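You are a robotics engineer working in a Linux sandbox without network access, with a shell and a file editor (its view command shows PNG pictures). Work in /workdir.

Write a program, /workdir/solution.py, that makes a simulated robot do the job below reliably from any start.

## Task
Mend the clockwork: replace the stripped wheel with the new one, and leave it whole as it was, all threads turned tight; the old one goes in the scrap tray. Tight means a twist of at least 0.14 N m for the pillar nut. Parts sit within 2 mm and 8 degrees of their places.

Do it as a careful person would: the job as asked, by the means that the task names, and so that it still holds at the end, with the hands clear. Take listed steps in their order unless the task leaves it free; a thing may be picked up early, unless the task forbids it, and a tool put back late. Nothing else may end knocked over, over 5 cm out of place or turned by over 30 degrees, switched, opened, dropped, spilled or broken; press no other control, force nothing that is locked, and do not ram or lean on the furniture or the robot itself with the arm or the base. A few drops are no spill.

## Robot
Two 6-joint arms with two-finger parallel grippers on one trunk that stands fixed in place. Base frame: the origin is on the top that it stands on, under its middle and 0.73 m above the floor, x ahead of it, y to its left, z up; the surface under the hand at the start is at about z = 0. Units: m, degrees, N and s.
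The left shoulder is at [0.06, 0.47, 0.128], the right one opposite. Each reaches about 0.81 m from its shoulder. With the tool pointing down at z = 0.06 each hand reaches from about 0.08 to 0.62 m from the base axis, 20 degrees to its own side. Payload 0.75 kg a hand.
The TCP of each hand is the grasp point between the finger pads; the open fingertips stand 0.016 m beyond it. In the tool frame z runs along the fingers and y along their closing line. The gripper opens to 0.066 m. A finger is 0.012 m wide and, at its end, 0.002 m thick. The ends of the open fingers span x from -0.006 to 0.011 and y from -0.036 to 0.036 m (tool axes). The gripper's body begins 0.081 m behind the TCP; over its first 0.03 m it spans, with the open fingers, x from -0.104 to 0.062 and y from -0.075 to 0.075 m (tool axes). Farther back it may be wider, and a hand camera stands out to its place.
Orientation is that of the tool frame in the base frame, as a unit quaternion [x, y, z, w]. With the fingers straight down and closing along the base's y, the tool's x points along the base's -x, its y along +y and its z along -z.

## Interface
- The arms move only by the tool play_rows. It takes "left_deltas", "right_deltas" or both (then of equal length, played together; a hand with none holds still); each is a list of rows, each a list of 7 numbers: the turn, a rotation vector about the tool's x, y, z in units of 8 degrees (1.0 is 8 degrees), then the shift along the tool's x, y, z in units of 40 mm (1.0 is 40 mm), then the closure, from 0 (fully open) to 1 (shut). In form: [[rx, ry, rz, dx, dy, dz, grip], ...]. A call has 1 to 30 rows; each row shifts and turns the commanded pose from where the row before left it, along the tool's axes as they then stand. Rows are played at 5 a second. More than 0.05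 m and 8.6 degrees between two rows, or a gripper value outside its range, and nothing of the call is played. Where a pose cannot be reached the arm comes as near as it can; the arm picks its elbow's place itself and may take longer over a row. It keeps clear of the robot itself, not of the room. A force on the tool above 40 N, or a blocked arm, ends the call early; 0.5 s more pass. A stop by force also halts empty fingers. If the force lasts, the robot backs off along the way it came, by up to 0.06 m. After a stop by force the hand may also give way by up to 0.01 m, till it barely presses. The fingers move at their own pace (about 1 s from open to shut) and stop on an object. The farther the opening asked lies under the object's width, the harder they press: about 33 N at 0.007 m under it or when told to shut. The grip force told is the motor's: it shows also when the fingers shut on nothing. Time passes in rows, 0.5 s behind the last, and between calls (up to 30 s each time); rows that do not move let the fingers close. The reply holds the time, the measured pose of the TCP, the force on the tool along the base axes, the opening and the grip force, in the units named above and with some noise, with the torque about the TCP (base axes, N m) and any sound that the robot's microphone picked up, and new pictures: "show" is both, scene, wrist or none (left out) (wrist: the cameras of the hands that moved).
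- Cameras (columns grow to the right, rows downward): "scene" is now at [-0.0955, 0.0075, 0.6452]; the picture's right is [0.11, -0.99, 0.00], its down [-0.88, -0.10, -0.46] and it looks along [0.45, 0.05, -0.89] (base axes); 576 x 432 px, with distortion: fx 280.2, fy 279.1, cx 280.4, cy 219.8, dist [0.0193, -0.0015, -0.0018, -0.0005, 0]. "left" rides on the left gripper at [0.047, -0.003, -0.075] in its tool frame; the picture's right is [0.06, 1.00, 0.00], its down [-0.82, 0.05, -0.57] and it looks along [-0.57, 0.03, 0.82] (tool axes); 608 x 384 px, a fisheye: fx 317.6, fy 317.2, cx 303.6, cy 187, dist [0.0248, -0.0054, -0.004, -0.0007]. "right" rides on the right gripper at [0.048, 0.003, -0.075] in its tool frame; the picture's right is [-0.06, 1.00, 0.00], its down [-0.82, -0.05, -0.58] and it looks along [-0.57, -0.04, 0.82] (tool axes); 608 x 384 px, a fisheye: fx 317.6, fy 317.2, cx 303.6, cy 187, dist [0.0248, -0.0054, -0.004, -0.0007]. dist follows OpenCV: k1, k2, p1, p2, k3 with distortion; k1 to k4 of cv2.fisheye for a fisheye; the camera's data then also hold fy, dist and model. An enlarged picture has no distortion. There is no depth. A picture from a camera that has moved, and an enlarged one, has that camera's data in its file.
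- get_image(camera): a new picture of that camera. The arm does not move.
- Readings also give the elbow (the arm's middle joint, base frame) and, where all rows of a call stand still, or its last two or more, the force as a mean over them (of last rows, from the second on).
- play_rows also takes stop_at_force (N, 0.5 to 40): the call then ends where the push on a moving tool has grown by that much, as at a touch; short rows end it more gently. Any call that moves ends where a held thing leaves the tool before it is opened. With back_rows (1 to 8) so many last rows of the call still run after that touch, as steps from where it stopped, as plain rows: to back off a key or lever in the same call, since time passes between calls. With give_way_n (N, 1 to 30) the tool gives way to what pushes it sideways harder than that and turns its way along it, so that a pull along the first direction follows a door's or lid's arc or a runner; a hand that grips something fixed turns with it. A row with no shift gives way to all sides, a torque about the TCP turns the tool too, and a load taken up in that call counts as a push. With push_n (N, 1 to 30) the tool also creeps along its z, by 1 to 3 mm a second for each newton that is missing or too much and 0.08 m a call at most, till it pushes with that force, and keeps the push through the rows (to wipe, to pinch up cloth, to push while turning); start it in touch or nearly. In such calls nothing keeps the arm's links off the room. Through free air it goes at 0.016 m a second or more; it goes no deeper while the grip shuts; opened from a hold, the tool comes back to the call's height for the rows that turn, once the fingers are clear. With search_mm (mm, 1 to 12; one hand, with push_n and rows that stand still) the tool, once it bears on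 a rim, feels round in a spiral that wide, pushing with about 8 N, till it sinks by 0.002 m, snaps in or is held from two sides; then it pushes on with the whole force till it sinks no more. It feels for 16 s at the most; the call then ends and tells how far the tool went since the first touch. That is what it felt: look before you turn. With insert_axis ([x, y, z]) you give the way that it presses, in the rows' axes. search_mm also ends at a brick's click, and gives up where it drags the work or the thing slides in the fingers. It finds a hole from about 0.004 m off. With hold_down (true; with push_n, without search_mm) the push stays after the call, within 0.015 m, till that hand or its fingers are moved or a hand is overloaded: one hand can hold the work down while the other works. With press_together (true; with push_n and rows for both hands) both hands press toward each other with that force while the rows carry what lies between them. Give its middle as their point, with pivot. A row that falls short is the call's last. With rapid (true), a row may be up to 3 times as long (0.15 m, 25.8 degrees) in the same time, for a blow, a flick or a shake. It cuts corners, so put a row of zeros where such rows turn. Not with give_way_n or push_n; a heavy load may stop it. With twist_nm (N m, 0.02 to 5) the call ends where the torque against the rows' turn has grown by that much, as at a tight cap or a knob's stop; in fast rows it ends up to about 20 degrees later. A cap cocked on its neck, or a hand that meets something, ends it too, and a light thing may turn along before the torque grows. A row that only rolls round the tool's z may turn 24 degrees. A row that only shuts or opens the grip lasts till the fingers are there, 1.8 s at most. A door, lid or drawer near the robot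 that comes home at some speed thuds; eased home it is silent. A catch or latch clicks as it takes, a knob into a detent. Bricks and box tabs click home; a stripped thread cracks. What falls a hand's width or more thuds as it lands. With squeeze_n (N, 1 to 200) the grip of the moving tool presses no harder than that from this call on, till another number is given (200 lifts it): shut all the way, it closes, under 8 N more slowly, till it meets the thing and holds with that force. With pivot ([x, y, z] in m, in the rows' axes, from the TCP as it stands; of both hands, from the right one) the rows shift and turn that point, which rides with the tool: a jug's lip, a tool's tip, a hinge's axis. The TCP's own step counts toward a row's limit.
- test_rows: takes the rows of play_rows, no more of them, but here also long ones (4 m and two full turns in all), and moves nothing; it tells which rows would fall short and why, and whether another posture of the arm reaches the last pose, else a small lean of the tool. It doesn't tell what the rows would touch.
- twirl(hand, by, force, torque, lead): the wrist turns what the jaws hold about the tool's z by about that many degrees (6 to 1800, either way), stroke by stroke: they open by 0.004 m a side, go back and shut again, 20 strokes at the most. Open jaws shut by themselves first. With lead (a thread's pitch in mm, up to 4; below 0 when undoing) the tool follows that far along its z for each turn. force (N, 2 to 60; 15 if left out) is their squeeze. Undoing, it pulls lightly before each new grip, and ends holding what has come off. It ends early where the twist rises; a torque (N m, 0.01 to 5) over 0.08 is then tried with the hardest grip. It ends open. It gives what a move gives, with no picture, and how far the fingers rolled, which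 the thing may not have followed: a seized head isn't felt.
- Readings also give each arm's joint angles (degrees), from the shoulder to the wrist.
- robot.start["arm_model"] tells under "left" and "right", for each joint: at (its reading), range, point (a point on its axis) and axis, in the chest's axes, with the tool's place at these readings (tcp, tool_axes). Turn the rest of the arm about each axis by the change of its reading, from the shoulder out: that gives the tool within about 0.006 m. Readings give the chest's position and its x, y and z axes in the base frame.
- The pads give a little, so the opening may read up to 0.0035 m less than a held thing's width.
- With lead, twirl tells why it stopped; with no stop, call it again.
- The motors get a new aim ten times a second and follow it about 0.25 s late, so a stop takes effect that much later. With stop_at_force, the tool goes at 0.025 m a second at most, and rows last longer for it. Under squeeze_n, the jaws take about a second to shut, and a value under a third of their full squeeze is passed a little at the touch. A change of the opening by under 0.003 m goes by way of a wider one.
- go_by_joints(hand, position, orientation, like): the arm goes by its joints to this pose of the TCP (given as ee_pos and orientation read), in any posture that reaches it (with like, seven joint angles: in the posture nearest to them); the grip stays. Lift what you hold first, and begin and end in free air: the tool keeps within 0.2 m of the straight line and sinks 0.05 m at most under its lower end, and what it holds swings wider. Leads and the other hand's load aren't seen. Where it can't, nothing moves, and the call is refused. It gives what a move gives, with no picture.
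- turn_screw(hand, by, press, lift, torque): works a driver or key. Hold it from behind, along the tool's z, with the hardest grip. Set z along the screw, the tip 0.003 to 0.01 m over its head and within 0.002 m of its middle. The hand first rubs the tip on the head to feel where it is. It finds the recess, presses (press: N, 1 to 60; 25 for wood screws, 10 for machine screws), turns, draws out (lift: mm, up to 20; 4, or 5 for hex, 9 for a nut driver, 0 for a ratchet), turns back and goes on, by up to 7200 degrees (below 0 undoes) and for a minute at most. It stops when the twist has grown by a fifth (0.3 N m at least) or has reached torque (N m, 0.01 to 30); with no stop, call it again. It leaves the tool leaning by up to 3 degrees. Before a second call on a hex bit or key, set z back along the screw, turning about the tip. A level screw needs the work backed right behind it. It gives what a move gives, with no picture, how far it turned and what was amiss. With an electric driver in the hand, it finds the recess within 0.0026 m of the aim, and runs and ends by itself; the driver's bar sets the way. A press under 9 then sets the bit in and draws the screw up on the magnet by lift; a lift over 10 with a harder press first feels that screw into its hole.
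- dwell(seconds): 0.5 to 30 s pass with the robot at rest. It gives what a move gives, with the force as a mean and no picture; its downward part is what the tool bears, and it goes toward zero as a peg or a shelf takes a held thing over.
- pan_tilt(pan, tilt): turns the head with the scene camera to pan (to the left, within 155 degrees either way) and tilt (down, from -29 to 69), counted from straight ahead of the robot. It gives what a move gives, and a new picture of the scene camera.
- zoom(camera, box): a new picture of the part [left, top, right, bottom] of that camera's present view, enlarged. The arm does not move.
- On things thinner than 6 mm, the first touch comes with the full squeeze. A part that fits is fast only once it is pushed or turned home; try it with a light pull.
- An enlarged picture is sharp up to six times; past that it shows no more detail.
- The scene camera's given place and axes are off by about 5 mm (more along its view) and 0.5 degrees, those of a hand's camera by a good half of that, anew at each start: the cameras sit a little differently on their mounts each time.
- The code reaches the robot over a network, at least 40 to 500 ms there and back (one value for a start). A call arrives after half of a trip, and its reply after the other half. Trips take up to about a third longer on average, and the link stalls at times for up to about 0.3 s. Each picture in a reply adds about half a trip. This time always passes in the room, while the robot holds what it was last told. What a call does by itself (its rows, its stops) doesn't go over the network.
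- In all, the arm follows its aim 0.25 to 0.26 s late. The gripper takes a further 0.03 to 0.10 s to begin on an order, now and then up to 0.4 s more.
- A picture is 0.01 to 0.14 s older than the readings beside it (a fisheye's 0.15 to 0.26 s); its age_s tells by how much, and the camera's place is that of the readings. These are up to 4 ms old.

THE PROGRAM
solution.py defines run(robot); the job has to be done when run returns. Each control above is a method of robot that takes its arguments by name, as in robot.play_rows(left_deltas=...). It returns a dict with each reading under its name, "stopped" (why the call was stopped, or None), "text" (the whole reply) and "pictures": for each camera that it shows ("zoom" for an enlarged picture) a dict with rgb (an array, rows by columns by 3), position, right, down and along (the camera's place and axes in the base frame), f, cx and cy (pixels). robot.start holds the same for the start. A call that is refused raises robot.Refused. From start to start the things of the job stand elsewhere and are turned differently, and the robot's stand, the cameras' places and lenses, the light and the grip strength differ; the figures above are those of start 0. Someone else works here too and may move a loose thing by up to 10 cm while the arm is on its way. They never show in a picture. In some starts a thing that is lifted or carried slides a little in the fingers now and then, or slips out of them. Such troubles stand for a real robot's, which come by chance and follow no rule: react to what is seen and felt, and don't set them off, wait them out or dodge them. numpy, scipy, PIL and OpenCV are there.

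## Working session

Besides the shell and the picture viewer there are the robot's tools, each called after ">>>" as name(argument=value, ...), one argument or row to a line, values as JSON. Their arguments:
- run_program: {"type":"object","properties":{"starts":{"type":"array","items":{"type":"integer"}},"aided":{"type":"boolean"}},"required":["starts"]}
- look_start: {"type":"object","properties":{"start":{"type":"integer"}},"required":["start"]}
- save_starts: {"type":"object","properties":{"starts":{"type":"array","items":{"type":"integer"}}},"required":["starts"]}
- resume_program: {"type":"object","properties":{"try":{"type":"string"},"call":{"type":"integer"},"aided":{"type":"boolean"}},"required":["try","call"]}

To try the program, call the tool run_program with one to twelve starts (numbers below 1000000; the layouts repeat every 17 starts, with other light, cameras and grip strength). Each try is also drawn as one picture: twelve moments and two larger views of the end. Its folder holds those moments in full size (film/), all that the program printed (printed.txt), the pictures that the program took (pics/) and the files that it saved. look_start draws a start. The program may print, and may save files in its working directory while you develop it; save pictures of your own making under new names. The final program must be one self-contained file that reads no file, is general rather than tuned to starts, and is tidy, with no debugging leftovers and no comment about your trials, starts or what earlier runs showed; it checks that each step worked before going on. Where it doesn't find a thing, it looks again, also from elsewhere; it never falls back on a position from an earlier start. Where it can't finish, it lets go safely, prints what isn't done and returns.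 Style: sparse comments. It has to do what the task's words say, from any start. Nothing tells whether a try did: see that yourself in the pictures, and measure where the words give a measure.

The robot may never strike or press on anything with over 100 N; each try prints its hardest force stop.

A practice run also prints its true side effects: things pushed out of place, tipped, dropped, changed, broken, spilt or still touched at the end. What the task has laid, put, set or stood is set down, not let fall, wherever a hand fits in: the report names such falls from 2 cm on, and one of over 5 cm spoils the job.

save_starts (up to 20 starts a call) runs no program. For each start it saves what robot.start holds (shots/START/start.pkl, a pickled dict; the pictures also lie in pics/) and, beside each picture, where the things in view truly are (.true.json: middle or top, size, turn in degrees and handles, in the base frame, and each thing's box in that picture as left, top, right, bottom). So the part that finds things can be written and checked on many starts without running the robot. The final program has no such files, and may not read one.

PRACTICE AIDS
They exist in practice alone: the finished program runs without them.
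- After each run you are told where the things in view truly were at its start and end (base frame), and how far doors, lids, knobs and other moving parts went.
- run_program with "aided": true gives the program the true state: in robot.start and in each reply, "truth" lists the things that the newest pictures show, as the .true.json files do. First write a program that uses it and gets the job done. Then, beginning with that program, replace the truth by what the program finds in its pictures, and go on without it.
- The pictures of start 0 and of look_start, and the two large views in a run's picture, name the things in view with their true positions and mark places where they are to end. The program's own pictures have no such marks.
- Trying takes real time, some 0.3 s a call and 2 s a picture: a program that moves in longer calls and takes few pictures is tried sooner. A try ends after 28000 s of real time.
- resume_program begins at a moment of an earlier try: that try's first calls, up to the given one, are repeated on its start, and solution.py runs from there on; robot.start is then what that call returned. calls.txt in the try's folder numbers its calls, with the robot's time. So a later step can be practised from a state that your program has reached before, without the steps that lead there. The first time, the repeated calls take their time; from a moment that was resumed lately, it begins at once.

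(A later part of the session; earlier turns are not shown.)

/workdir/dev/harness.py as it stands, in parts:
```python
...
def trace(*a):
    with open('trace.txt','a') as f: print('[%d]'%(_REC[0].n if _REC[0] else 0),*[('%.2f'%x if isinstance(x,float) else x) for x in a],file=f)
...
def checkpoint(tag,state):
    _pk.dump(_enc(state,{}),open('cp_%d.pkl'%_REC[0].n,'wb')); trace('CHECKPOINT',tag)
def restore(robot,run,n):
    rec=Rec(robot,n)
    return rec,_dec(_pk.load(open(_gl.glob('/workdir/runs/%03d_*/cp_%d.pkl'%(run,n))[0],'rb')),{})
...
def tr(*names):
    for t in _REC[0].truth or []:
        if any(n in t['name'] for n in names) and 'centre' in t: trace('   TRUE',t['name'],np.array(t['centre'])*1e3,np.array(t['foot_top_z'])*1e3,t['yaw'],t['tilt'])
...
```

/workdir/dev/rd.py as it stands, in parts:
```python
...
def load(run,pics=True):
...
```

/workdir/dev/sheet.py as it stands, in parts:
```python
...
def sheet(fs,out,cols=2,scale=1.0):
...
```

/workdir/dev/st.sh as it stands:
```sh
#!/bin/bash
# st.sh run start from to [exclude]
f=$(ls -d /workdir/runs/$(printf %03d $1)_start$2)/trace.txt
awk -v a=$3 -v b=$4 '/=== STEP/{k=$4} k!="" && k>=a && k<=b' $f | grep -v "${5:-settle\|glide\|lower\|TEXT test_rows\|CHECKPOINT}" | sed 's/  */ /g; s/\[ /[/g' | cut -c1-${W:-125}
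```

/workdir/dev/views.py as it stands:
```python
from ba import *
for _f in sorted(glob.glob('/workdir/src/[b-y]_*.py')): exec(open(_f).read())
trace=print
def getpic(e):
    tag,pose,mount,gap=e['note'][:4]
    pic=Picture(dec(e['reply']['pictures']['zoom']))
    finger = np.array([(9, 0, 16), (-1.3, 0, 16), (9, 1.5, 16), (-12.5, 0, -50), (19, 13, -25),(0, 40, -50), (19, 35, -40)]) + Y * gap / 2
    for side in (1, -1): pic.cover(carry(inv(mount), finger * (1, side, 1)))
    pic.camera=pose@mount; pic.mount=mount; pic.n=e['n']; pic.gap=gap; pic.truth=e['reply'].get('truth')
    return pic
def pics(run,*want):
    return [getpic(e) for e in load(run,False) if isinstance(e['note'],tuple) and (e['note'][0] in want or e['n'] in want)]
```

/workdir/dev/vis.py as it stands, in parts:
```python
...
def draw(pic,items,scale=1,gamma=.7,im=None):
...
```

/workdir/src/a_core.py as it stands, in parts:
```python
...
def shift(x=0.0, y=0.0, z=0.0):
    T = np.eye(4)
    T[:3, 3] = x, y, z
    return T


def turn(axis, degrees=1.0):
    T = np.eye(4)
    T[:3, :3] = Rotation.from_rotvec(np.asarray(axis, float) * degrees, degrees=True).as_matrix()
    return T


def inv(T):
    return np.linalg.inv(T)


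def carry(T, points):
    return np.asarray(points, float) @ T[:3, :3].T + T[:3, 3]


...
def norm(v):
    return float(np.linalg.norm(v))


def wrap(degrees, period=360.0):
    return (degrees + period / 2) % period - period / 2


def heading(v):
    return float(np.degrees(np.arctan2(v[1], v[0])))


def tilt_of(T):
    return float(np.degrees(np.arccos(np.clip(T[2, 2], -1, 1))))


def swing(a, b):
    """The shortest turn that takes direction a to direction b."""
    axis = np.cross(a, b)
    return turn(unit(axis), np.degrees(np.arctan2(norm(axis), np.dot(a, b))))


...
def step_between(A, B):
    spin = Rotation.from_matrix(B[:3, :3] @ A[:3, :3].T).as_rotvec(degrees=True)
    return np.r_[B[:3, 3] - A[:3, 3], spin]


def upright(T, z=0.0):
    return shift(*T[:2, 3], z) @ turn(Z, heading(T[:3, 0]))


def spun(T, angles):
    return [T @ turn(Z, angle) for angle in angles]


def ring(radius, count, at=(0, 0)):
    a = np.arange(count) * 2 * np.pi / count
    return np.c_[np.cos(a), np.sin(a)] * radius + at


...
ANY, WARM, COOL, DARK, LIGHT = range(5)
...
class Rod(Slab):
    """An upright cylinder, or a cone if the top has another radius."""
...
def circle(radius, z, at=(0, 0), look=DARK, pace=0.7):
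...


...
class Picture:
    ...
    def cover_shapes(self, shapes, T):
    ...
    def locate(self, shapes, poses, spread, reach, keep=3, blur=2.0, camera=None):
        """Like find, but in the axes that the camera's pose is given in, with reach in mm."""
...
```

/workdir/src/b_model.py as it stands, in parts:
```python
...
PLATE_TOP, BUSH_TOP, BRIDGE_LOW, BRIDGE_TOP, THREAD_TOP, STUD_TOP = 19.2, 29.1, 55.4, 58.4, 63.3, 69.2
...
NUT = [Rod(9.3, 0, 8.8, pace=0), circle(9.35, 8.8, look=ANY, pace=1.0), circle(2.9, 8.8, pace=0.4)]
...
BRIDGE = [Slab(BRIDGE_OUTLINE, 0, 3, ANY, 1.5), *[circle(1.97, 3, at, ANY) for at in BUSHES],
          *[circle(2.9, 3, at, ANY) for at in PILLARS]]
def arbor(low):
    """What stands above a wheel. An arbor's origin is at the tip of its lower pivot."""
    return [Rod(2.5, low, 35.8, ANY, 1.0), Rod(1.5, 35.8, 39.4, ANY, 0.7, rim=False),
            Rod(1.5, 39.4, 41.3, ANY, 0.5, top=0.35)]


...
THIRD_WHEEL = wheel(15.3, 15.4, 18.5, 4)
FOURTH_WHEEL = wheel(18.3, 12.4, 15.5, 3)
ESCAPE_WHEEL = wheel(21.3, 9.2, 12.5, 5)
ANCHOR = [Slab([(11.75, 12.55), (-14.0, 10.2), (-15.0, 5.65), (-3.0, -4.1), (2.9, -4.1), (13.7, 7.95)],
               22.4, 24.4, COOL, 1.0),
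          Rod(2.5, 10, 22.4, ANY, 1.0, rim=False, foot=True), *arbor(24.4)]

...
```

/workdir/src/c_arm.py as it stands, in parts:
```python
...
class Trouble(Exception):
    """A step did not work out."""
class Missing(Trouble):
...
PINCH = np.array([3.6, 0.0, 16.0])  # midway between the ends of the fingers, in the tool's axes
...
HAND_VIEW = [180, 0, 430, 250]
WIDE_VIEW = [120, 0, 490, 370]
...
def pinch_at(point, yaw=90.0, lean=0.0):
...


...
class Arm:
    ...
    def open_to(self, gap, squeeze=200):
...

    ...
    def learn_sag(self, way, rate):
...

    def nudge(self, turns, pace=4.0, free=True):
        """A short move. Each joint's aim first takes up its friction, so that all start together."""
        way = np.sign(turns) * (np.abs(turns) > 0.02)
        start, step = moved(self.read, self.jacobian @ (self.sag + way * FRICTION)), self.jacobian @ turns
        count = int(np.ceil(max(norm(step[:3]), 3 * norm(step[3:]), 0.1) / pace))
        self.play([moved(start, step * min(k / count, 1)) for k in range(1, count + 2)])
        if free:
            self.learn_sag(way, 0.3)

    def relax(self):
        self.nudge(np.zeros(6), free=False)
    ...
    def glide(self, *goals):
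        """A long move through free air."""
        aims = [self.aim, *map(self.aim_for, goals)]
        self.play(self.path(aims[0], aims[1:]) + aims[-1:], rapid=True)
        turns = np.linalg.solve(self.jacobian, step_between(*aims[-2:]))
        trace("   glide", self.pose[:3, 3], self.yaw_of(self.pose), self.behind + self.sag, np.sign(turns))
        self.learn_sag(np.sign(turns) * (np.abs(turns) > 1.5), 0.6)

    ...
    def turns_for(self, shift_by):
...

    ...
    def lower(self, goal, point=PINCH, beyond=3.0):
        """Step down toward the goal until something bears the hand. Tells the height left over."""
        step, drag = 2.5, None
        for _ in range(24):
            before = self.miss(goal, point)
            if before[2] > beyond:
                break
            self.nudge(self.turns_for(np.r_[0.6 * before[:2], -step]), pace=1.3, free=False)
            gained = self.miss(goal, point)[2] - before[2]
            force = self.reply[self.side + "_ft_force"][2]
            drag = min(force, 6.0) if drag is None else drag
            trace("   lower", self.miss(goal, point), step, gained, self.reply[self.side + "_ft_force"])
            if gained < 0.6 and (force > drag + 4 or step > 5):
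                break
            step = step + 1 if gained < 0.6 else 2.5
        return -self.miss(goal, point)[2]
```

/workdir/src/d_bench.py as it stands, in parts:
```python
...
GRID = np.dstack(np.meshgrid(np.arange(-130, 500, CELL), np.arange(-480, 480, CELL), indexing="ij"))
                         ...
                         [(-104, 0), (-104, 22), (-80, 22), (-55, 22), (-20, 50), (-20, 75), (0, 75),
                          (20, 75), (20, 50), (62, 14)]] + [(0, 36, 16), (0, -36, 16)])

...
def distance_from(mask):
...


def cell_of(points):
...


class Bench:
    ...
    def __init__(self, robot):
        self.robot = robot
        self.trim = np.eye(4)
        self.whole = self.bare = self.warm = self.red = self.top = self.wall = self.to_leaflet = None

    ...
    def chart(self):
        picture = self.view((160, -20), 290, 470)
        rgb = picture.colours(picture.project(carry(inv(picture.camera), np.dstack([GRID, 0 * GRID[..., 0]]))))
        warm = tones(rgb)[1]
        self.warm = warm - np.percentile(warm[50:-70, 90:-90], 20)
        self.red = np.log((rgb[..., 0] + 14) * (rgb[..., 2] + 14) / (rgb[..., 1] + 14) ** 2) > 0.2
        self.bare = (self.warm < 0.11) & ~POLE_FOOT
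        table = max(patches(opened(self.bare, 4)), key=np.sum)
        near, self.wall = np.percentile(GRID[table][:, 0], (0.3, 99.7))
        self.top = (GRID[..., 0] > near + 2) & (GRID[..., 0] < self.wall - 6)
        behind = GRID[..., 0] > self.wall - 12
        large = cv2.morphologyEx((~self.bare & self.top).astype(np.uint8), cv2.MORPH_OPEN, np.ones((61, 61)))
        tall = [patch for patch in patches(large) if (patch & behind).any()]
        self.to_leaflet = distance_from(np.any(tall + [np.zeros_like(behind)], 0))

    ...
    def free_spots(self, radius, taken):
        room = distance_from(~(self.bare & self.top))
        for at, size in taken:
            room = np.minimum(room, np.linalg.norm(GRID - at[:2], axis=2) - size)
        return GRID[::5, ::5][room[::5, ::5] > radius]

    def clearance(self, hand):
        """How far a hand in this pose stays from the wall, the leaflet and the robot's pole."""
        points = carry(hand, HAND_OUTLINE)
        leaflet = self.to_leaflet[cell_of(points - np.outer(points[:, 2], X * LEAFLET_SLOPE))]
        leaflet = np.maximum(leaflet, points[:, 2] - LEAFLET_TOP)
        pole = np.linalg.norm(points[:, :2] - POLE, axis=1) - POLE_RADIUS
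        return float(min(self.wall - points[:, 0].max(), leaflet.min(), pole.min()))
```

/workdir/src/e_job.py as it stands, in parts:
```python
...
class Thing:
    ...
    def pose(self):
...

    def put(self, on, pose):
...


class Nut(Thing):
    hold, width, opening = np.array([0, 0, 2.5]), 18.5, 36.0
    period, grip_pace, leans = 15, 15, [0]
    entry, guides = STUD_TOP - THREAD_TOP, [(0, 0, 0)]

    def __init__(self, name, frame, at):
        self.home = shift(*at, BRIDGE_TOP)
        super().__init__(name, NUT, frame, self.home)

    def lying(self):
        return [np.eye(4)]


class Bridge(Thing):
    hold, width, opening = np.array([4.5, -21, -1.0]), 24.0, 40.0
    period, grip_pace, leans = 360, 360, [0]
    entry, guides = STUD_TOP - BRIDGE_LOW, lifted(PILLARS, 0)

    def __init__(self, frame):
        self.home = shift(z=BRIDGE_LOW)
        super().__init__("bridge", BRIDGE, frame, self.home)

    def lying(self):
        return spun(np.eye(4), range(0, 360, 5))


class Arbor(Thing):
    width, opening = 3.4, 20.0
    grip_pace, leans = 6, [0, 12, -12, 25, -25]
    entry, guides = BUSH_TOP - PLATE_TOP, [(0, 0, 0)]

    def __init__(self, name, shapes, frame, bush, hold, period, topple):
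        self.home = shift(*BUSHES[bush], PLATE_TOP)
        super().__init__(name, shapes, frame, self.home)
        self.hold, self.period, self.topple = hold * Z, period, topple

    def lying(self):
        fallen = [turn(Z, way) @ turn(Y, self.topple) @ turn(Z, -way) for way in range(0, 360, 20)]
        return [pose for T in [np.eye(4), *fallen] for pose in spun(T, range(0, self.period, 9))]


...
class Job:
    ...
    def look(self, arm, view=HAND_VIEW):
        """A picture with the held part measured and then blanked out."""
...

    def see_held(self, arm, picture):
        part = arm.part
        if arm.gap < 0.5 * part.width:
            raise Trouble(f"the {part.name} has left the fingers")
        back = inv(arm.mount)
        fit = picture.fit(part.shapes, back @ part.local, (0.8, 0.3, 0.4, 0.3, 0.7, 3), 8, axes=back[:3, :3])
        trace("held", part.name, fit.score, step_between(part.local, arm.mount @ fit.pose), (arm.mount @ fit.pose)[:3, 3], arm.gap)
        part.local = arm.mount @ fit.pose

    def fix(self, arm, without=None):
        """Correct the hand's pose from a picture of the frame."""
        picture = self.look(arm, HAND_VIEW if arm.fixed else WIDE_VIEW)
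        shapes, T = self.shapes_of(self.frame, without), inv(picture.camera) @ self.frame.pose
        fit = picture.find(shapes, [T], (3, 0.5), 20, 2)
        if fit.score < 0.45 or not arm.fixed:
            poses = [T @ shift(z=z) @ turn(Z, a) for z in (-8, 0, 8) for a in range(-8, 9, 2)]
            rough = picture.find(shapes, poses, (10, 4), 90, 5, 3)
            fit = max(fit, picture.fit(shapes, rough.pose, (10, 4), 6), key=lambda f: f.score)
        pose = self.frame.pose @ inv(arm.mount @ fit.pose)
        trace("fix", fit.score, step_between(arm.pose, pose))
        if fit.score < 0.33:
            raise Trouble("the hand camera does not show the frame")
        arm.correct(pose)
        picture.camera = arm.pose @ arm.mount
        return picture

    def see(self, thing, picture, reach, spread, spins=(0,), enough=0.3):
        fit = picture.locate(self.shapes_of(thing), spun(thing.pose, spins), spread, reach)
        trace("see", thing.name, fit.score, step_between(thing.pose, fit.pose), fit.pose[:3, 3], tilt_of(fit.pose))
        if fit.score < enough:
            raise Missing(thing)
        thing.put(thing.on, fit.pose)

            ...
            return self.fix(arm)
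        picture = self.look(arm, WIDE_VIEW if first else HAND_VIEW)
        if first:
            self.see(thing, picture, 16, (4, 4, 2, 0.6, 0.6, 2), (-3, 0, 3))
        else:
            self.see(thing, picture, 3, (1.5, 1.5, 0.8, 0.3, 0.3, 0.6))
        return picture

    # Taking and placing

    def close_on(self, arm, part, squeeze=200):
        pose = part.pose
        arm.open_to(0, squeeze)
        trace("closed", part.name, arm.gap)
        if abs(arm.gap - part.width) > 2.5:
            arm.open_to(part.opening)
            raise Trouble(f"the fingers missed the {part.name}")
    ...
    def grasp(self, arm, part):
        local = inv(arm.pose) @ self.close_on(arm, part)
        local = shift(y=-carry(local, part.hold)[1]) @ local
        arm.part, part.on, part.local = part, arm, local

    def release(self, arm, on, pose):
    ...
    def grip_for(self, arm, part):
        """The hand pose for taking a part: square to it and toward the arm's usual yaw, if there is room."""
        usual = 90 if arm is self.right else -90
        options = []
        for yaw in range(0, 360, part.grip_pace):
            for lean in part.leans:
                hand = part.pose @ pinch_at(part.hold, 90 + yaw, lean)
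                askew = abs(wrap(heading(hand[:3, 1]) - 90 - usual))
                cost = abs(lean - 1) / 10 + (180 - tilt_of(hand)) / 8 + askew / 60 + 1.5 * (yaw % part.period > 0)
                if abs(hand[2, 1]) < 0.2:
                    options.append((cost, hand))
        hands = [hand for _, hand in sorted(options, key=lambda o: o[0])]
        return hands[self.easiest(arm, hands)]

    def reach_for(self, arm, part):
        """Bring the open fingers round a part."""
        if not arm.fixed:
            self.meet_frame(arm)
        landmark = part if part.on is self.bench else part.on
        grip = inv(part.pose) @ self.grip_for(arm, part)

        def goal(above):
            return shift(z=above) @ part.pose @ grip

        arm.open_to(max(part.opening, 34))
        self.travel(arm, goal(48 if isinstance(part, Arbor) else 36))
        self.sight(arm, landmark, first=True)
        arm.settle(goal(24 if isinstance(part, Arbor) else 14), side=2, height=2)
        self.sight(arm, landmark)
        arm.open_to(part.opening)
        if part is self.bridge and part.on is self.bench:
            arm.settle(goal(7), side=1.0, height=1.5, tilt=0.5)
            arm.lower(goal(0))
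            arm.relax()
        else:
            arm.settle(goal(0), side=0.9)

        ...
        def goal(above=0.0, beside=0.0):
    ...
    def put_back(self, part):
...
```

View /workdir/pics/a.png

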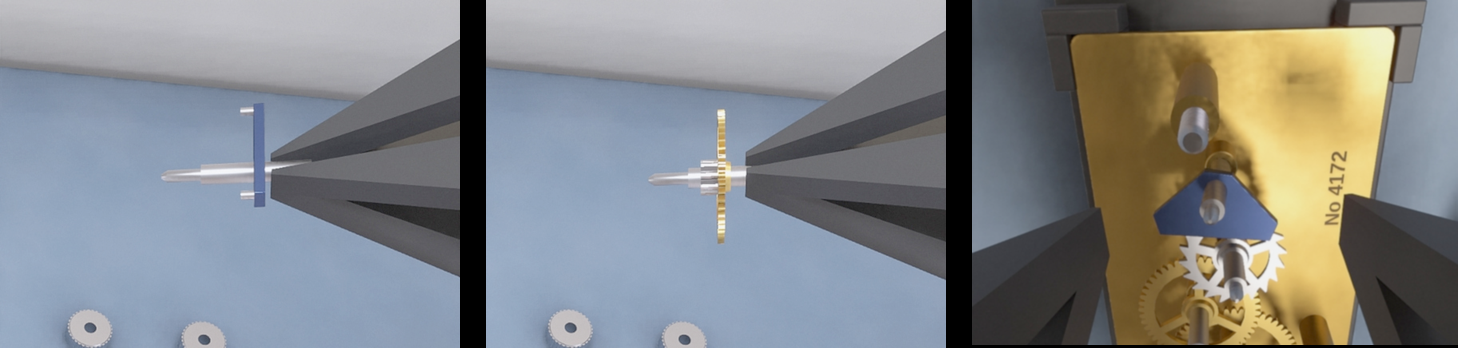

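```bash
cd /workdir && python - <<'E'
p='src/b_model.py'; s=open(p).read()
s=s.replace('''          Rod(2.5, 10, 22.4, ANY, 1.0, rim=False, foot=True), *arbor(24.4)]''','''          Rod(0.35, 0, 1.9, ANY, 0.5, top=1.5, rim=False), Rod(1.5, 1.9, 10, ANY, 1.5, rim=False),
          Rod(2.5, 10, 22.4, ANY, 1.5, rim=False, foot=True), *arbor(24.4)]''')
s=s.replace('''    return [Rod(2.5, low, 35.8, ANY, 1.0), Rod(1.5, 35.8, 39.4, ANY, 0.7, rim=False),
            Rod(1.5, 39.4, 41.3, ANY, 0.5, top=0.35)]''','''    return [Rod(2.5, low, 35.8, ANY, 1.2, rim=False), circle(2.5, 35.8, look=ANY, pace=0.4),
            Rod(1.5, 35.8, 39.4, ANY, 0.7, rim=False), Rod(1.5, 39.4, 41.3, ANY, 0.5, top=0.35)]''')
open(p,'w').write(s)

p='src/c_arm.py'; s=open(p).read()
s=s.replace('''        if free:
            self.learn_sag(way, 0.3)
''','''        if free:
            self.learn_sag(way, 0.3)
        return way
''')
s=s.replace("            self.nudge(self.turns_for(np.r_[0.6 * before[:2], -step]), pace=1.3, free=False)","            way = self.nudge(self.turns_for(np.r_[0.6 * before[:2], -step]), pace=1.3, free=False)")
s=s.replace('''            step = step + 1 if gained < 0.6 else 2.5
''','''            if gained > 0.6 and force < drag + 1.5:
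                self.learn_sag(way, 0.2)
            step = step + 1 if gained < 0.6 else 2.5
''')
s=s.replace("turns = np.linalg.solve(self.jacobian, step_between(*aims[-2:]))","last = [step for step in map(step_between, aims, aims[1:]) if norm(step) > 5][-1:]\n        turns = np.linalg.solve(self.jacobian, sum(last, np.zeros(6)))")
open(p,'w').write(s)

p='src/d_bench.py'; s=open(p).read()
s=s.replace("self.wall = self.to_leaflet = None","self.wall = None\n        self.room = self.to_leaflet = None")
s=s.replace('''        behind = GRID''','''        self.room = distance_from(~(self.bare & self.top))
        behind = GRID''')
s=s.replace("        room = distance_from(~(self.bare & self.top))\n        for","        room = self.room\n        for")
s=s.replace('''"""How far a hand in this pose stays from the wall, the leaflet and the robot's pole."""''','''"""How far a hand in this pose stays from the wall, the leaflet, the pole and what lies low."""''')
s=s.replace('''        return float(min(self.wall - points[:, 0].max(), leaflet.min(), pole.min()))''','''        low = np.clip(self.room[cell_of(points)], points[:, 2] - STUD_TOP, points[:, 2] - 10)[:-2]
        return float(min(self.wall - points[:, 0].max(), leaflet.min(), pole.min(), low.min()))''')
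s=s.replace("+ [(0, 36, 16), (0, -36, 16)]","+ [(62, 0, -66), (0, 36, 16), (0, -36, 16)]")
open(p,'w').write(s)

p='src/e_job.py'; s=open(p).read()
a=s.index('    def see_held('); b=s.index('    def fix(')
s=s[:a]+'''    def see_held(self, arm, picture):
        part = arm.part
        if arm.gap < 0.5 * part.width:
            raise Trouble(f"the {part.name} has left the fingers")
        back = inv(arm.mount)
        fit = picture.fit(part.shapes, back @ part.local, (0.8, 0.3, 0.4, 0.3, 0.7, 3), 8, axes=back[:3, :3])
        fit.pose = arm.mount @ fit.pose
        slid = [pose for tip in range(-12, 13, 4) for down in (0, 3, 6) for pose in
                spun(shift(*PINCH + down * Z) @ turn(Y, tip) @ shift(*-PINCH) @ part.local, part.twists)]
        other = picture.locate(part.shapes, slid, (2, 0.5, 1.5, 0.5, 2.5, 4), 4, 6, camera=arm.mount)
        trace("held", part.name, fit.score, step_between(part.local, fit.pose), other.score, step_between(part.local, other.pose), arm.gap)
        part.local = other.pose if other.score > 1.15 * fit.score + 0.02 else fit.pose

'''+s[b:]
a=s.index('    def see(self'); b=s.index('    # Taking and placing')
s=s[:a]+'''    def see(self, thing, picture, poses, spread, reach):
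        fit = picture.locate(thing.shapes, poses, spread, reach, 5)
        trace("see", thing.name, fit.score, step_between(thing.pose, fit.pose), fit.pose[:3, 3], tilt_of(fit.pose), heading(fit.pose[:3, 0]))
        if fit.score < 0.33:
            raise Missing(thing)
        thing.put(thing.on, fit.pose)

    def see_standing(self, part, picture):
        """Measure how an arbor leans and is turned in its hole."""
        leans = [np.eye(4)] + [turn((x, y, 0), 7) for x, y in ring(1, 6)]
        poses = [pose for lean in leans for pose in
                 spun(upright(part.pose, part.pose[2, 3]) @ lean, range(-40, 41, 8))]
        self.see(part, picture, poses, (0.6, 0.6, 0.6, 5, 5, 6), 1.5)

    def sight(self, arm, thing, first=False):
        """Bring the hand and the thing that it works at into one picture."""
        if thing is self.frame:
            return self.fix(arm)
        picture = self.look(arm, WIDE_VIEW if first else HAND_VIEW)
        covered = picture.covered.copy()
        for part in self.parts:
            if part.on is thing:
                picture.cover_shapes(part.shapes, inv(picture.camera) @ part.pose)
        if first:
            self.see(thing, picture, spun(thing.pose, (0, -3, 3)), (4, 4, 2, 0.6, 0.6, 2), 16)
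        else:
            self.see(thing, picture, [thing.pose], (1.5, 1.5, 0.8, 0.3, 0.3, 0.6), 3)
        picture.covered = covered
        return picture

'''+s[b:]
s=s.replace('''        local = shift(y=-carry(local, part.hold)[1]) @ local
        arm.part, part.on, part.local = part, arm, local
''','''        square = swing(local[:3, 2], local[:3, 2] * (1, 0, 1)) @ local
        square[:3, 3] += carry(local, part.hold) * (1, 0, 1) - carry(square, part.hold)
        arm.part, part.on, part.local = part, arm, square
''')
s=s.replace("hand = part.pose @ pinch_at(part.hold, 90 + yaw, lean)","hand = part.pose @ pinch_at(part.hold, part.facing + yaw, lean)")
s=s.replace("cost = abs(lean - 1) / 10 + (180 - tilt_of(hand)) / 8 + askew / 60 + 1.5 * (yaw % part.period > 0)","cost = abs(lean - 1) / 6 + (180 - tilt_of(hand)) / 10 + askew / 60\n                cost += min(abs(wrap(yaw, part.period)), part.period / 8) / 6")
s=s.replace('''        self.sight(arm, landmark)
        arm.open_to(part.opening)
''','''        picture = self.sight(arm, landmark)
        if isinstance(part, Arbor) and landmark is not part:
            hand = goal(0)
            self.see_standing(part, picture)
            grip = inv(part.pose) @ shift(*carry(part.pose, part.hold) - carry(hand, PINCH)) @ hand
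        arm.open_to(part.opening)
''')
s=s.replace("    period, grip_pace, leans = 15, 15, [0]\n","    facing, period, grip_pace, leans, twists = 90, 15, 15, [0], [0]\n")
s=s.replace("    period, grip_pace, leans = 360, 360, [0]\n","    facing, period, grip_pace, leans, twists = 90, 360, 360, [0], [0]\n")
s=s.replace("    grip_pace, leans = 6, [0, 12, -12, 25, -25]\n","    grip_pace, leans, twists = 6, [0, 12, -12, 25, -25], [0, -8, 8, -16, 16]\n")
s=s.replace("        self.hold, self.period, self.topple = hold * Z, period, topple\n","        self.hold, self.period, self.topple = hold * Z, period, topple\n\n    @property\n    def facing(self):\n        return 132 if self.period == 360 else 90\n")
open(p,'w').write(s)
E
cat > dev/e11.py <<'E'
def run(robot):
    robot,j=restore(robot,17,529)
    j.bench.room=distance_from(~(j.bench.bare&j.bench.top))
    j.anchor.local=j.anchor.local
    for k,p in enumerate((j.anchor,j.bridge,j.nuts[0])):
        trace('=== STEP',10+k)
        j.put_back(p); tr(p.name.split()[-1]); checkpoint(k,j)
E
dev/mk.sh e11
```

```text
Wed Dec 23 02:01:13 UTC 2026
```

>>> resume_program(
  try="017_start0",
  call=529,
  aided=true,
)

```text
start 0: the program ran to its end; ended at 949 s after 125 calls; force stops 0; side effects: none; picture: runs/018_start0/film.png
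truly, at the start (base frame, m): new wheel middle [0.069, -0.167, 0.021], turned 124.0 degrees; fourth wheel middle [0.18, -0.056, 0.04], turned -90.0 degrees; escape wheel middle [0.172, -0.074, 0.04], turned -90.0 degrees; blue anchor middle [0.173, -0.089, 0.04], turned -90.0 degrees; train bridge middle [0.163, -0.074, 0.057], turned -90.0 degrees; pillar nut middle [0.145, -0.037, 0.063], turned -90.0 degrees; pillar nut middle [0.179, -0.111, 0.063], turned -90.0 degrees; stripped wheel middle [0.171, -0.035, 0.04], turned -90.0 degrees; scrap tray top [0.112, 0.3, 0.004], turned -78.0 degrees; brass frame middle [0.171, -0.035, 0.043], turned -90.0 degrees; leaflet middle [0.322, 0.302, 0.133], turned -88.0 degrees; arbor block middle [0.184, -0.324, 0.009], turned -68.0 degrees; bridge rest middle [0.103, 0.173, 0.007], turned -64.0 degrees; scrap tray middle [0.112, 0.3, 0.011], turned -78.0 degrees
truly, at the end (base frame, m): new wheel middle [0.171, -0.035, 0.04], turned 91.0 degrees; fourth wheel middle [0.18, -0.056, 0.04], turned -90.0 degrees; escape wheel middle [0.171, -0.074, 0.04], turned -90.0 degrees; blue anchor middle [0.173, -0.089, 0.04], turned -88.0 degrees; train bridge middle [0.162, -0.075, 0.057], turned -90.0 degrees; pillar nut middle [0.145, -0.037, 0.068], turned -167.0 degrees; pillar nut middle [0.213, -0.191, 0.005], turned -159.0 degrees; stripped wheel middle [0.112, 0.299, 0.025], turned -89.0 degrees; scrap tray top [0.112, 0.3, 0.004], turned -78.0 degrees; brass frame middle [0.171, -0.035, 0.043], turned -90.0 degrees; bridge rest middle [0.103, 0.173, 0.007], turned -64.0 degrees; leaflet middle [0.322, 0.302, 0.133], turned -88.0 degrees; arbor block middle [0.185, -0.326, 0.009], turned -69.0 degrees; scrap tray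 middle [0.112, 0.3, 0.011], turned -78.0 degrees
```

```bash
cd /workdir; W=140 dev/st.sh 18 0 10 12 'settle\|glide\|test_rows\|lower\|rest'; cd dev; cat > hv.py <<'E'
import sys
from views import *
# hv.py run n... : held overlays, using the in-hand pose noted with the NEXT look
L=[e for e in load(sys.argv[1],False) if isinstance(e['note'],tuple)]
SH={'anchor':ANCHOR,'bridge':BRIDGE,'near nut':NUT,'far nut':NUT,'new wheel':THIRD_WHEEL,'stripped wheel':THIRD_WHEEL,'fourth wheel':FOURTH_WHEEL,'escape wheel':ESCAPE_WHEEL}
ims=[]
for e,nx in zip(L,L[1:]+L[-1:]):
    if str(e['n']) in sys.argv[2:]:
        p=getpic(e); n=nx['note'] if nx['note'][4] else e['note']
        ims.append(draw(p,[(SH[n[4]],inv(p.mount)@n[5])],2)[400:960,360:860])
sheet(ims,'../pics/a.png',4,.75)
E
python hv.py 18 $(grep "held anchor" ../runs/018_start0/trace.txt | sed 's/\[\([0-9]*\)\].*/\1/')
```

```text
[529] === STEP 10
[530] easiest 0 [194.67 -268.49 51.93] 131.42 1.09 47.63
[533] see block 0.85 [0.67 0.57 -0.2 -0.28 -0.6 0.48] [191.67 -323.61 0.33] 0.43 -158.47
[538] see block 0.73 [-0.01 -0.12 0. -0.02 -0.22 -0.05] [191.66 -323.74 0.33] 0.24 -158.52
[538] see anchor 0.73 [0.22 -0.54 0.58 -9.04 -1.82 -2.05] [196.66 -270.84 9.05] 9.02 -2.06
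[545] closed anchor 3.60
[548] held anchor 0.55 [-0.52 -0.03 -0.29 -0.03 -0.29 1.03] 0.55 [0.4 0.06 0.11 -0.63 2.17 0.27] 3.60
[550] held anchor 0.60 [0.03 -0.03 -0.25 0.04 -0.26 -0.09] 0.61 [0.19 -0.01 -0.84 0.02 -0.54 -0.44] 3.60
[550] fix 0.73 [0.01 -0.88 -0.13 0.13 0.08 -0.08]
[555] held anchor 0.56 [0.02 -0.07 -0.21 0.1 -0.18 -0.29] 0.56 [0.15 -0.06 -0.62 0.11 -0.32 -0.49] 3.60
[555] fix 0.67 [-0.29 0.32 0.22 0.03 0.14 0.01]
[570] inserted anchor -0.07
[570] TRUE blue anchor [173. -89. 40.] [19. 61.] -90.00 0
[575] fix 0.67 [0.19 -0.01 -0.41 -0.03 0.01 -0. ]
[575] check anchor 0.74 [-0.3 -0.02 -0.02 -0.38 1.16 2.92]
[575] TRUE blue anchor [173. -89. 40.] [19. 61.] -88.00 1
[575] CHECKPOINT 0
[575] === STEP 11
[576] easiest 0 [300.23 -222.09 16.79] 90.05 0.40 29.10
[579] see bridge 0.84 [0.9 0.87 -1.25 0.06 -0.08 0.07] [296.52 -203.85 0.55] 0.32 0.11
[583] see bridge 0.84 [0.15 -0.03 -0.21 0.02 -0.09 0.02] [296.66 -203.88 0.33] 0.22 0.14
[592] closed bridge 24.10
[595] held bridge 0.81 [0.48 -0.18 -0.22 -0.01 -0.06 -0.01] 0.81 [0.48 -0.19 -0.23 0. -0.12 -0. ] 24.10
[597] held bridge 0.60 [0.04 0.03 -0.08 -0. -0. -0.02] 0.60 [0.03 0.03 -0.07 0.01 -0.09 -0.02] 24.10
[597] fix 0.70 [0.67 0.7 0.75 -0.21 0.16 -0.03]
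[599] held bridge 0.58 [0. -0.03 -0.05 -0.01 -0.05 0.03] 0.58 [0. -0.03 -0.06 -0.01 -0.06 0.03] 24.10
[599] fix 0.67 [-0.07 0.13 0.06 -0.05 -0.12 0.07]
[607] inserted bridge 0.53
[607] TRUE train bridge [162. -75. 57.] [55. 59.] -90.00 0
[612] fix 0.34 [-0.09 -0.56 -0.5 0.12 -0.11 -0.05]
[612] check bridge 0.64 [-0.29 -0.08 -0.55 -0.44 0.58 0.37]
[612] TRUE train bridge [162. -75. 57.] [55. 59.] -90.00 1
[612] CHECKPOINT 1
[612] === STEP 12
[613] easiest 0 [271.43 -144.48 15.18] 90.18 1.65 26.38
[616] see near nut 0.67 [0.61 -1.59 2.35 0.06 -0.08 3.09] [272.05 -149.13 -1.06] 1.71 3.26
[620] see near nut 0.66 [0.18 -0.41 0.74 -0.05 0. -0.02] [272.22 -149.54 -0.32] 1.66 3.24
[624] closed near nut 18.40
[627] held near nut 0.57 [0.53 -0.11 -0.04 -0.04 -0.04 -0.25] 0.58 [0.8 -0.1 -0.4 -0.08 0.52 -0.24] 18.40
[629] held near nut 0.52 [0.04 0.01 -0.23 -0.03 -0.27 -0.43] 0.53 [-0.46 0.02 0.09 -0.08 -2.26 -0.89] 18.40
[629] fix 0.63 [0.14 0.72 1.09 -0.23 0.05 -0.22]
[632] held near nut 0.45 [0.03 -0. -0.06 -0.02 -0.08 0.15] 0.47 [0.03 -0.01 -0.35 -0.02 -0.76 -0.17] 18.40
[632] fix 0.59 [-0.3 -0.07 -0.07 -0.07 -0.05 0.16]
[638] inserted near nut 5.41
[638] TRUE pillar nut [144. -39. 73.] [69. 78.] -169.00 2
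[638] TRUE pillar nut [213. -191. 5.] [0. 9.] -159.00 0
[640] held near nut 0.42 [0.03 -0.02 -0.18 0.02 -0.22 -0.22] 0.43 [0.14 -0.05 -0.54 0.12 -0.49 -0.27] 18.40
[640] fix 0.60 [-0.06 0.02 -0.4 0.05 -0.08 0.03]
[652] inserted near nut -0.31
[652] TRUE pillar nut [145. -37. 68.] [63. 72.] -167.00 0
[652] TRUE pillar nut [213. -191. 5.] [0. 9.] -159.00 0
[654] TRUE pillar nut [145. -37. 68.] [63. 72.] -167.00 0
[654] TRUE pillar nut [213. -191. 5.] [0. 9.] -159.00 0
[654] CHECKPOINT 2
```

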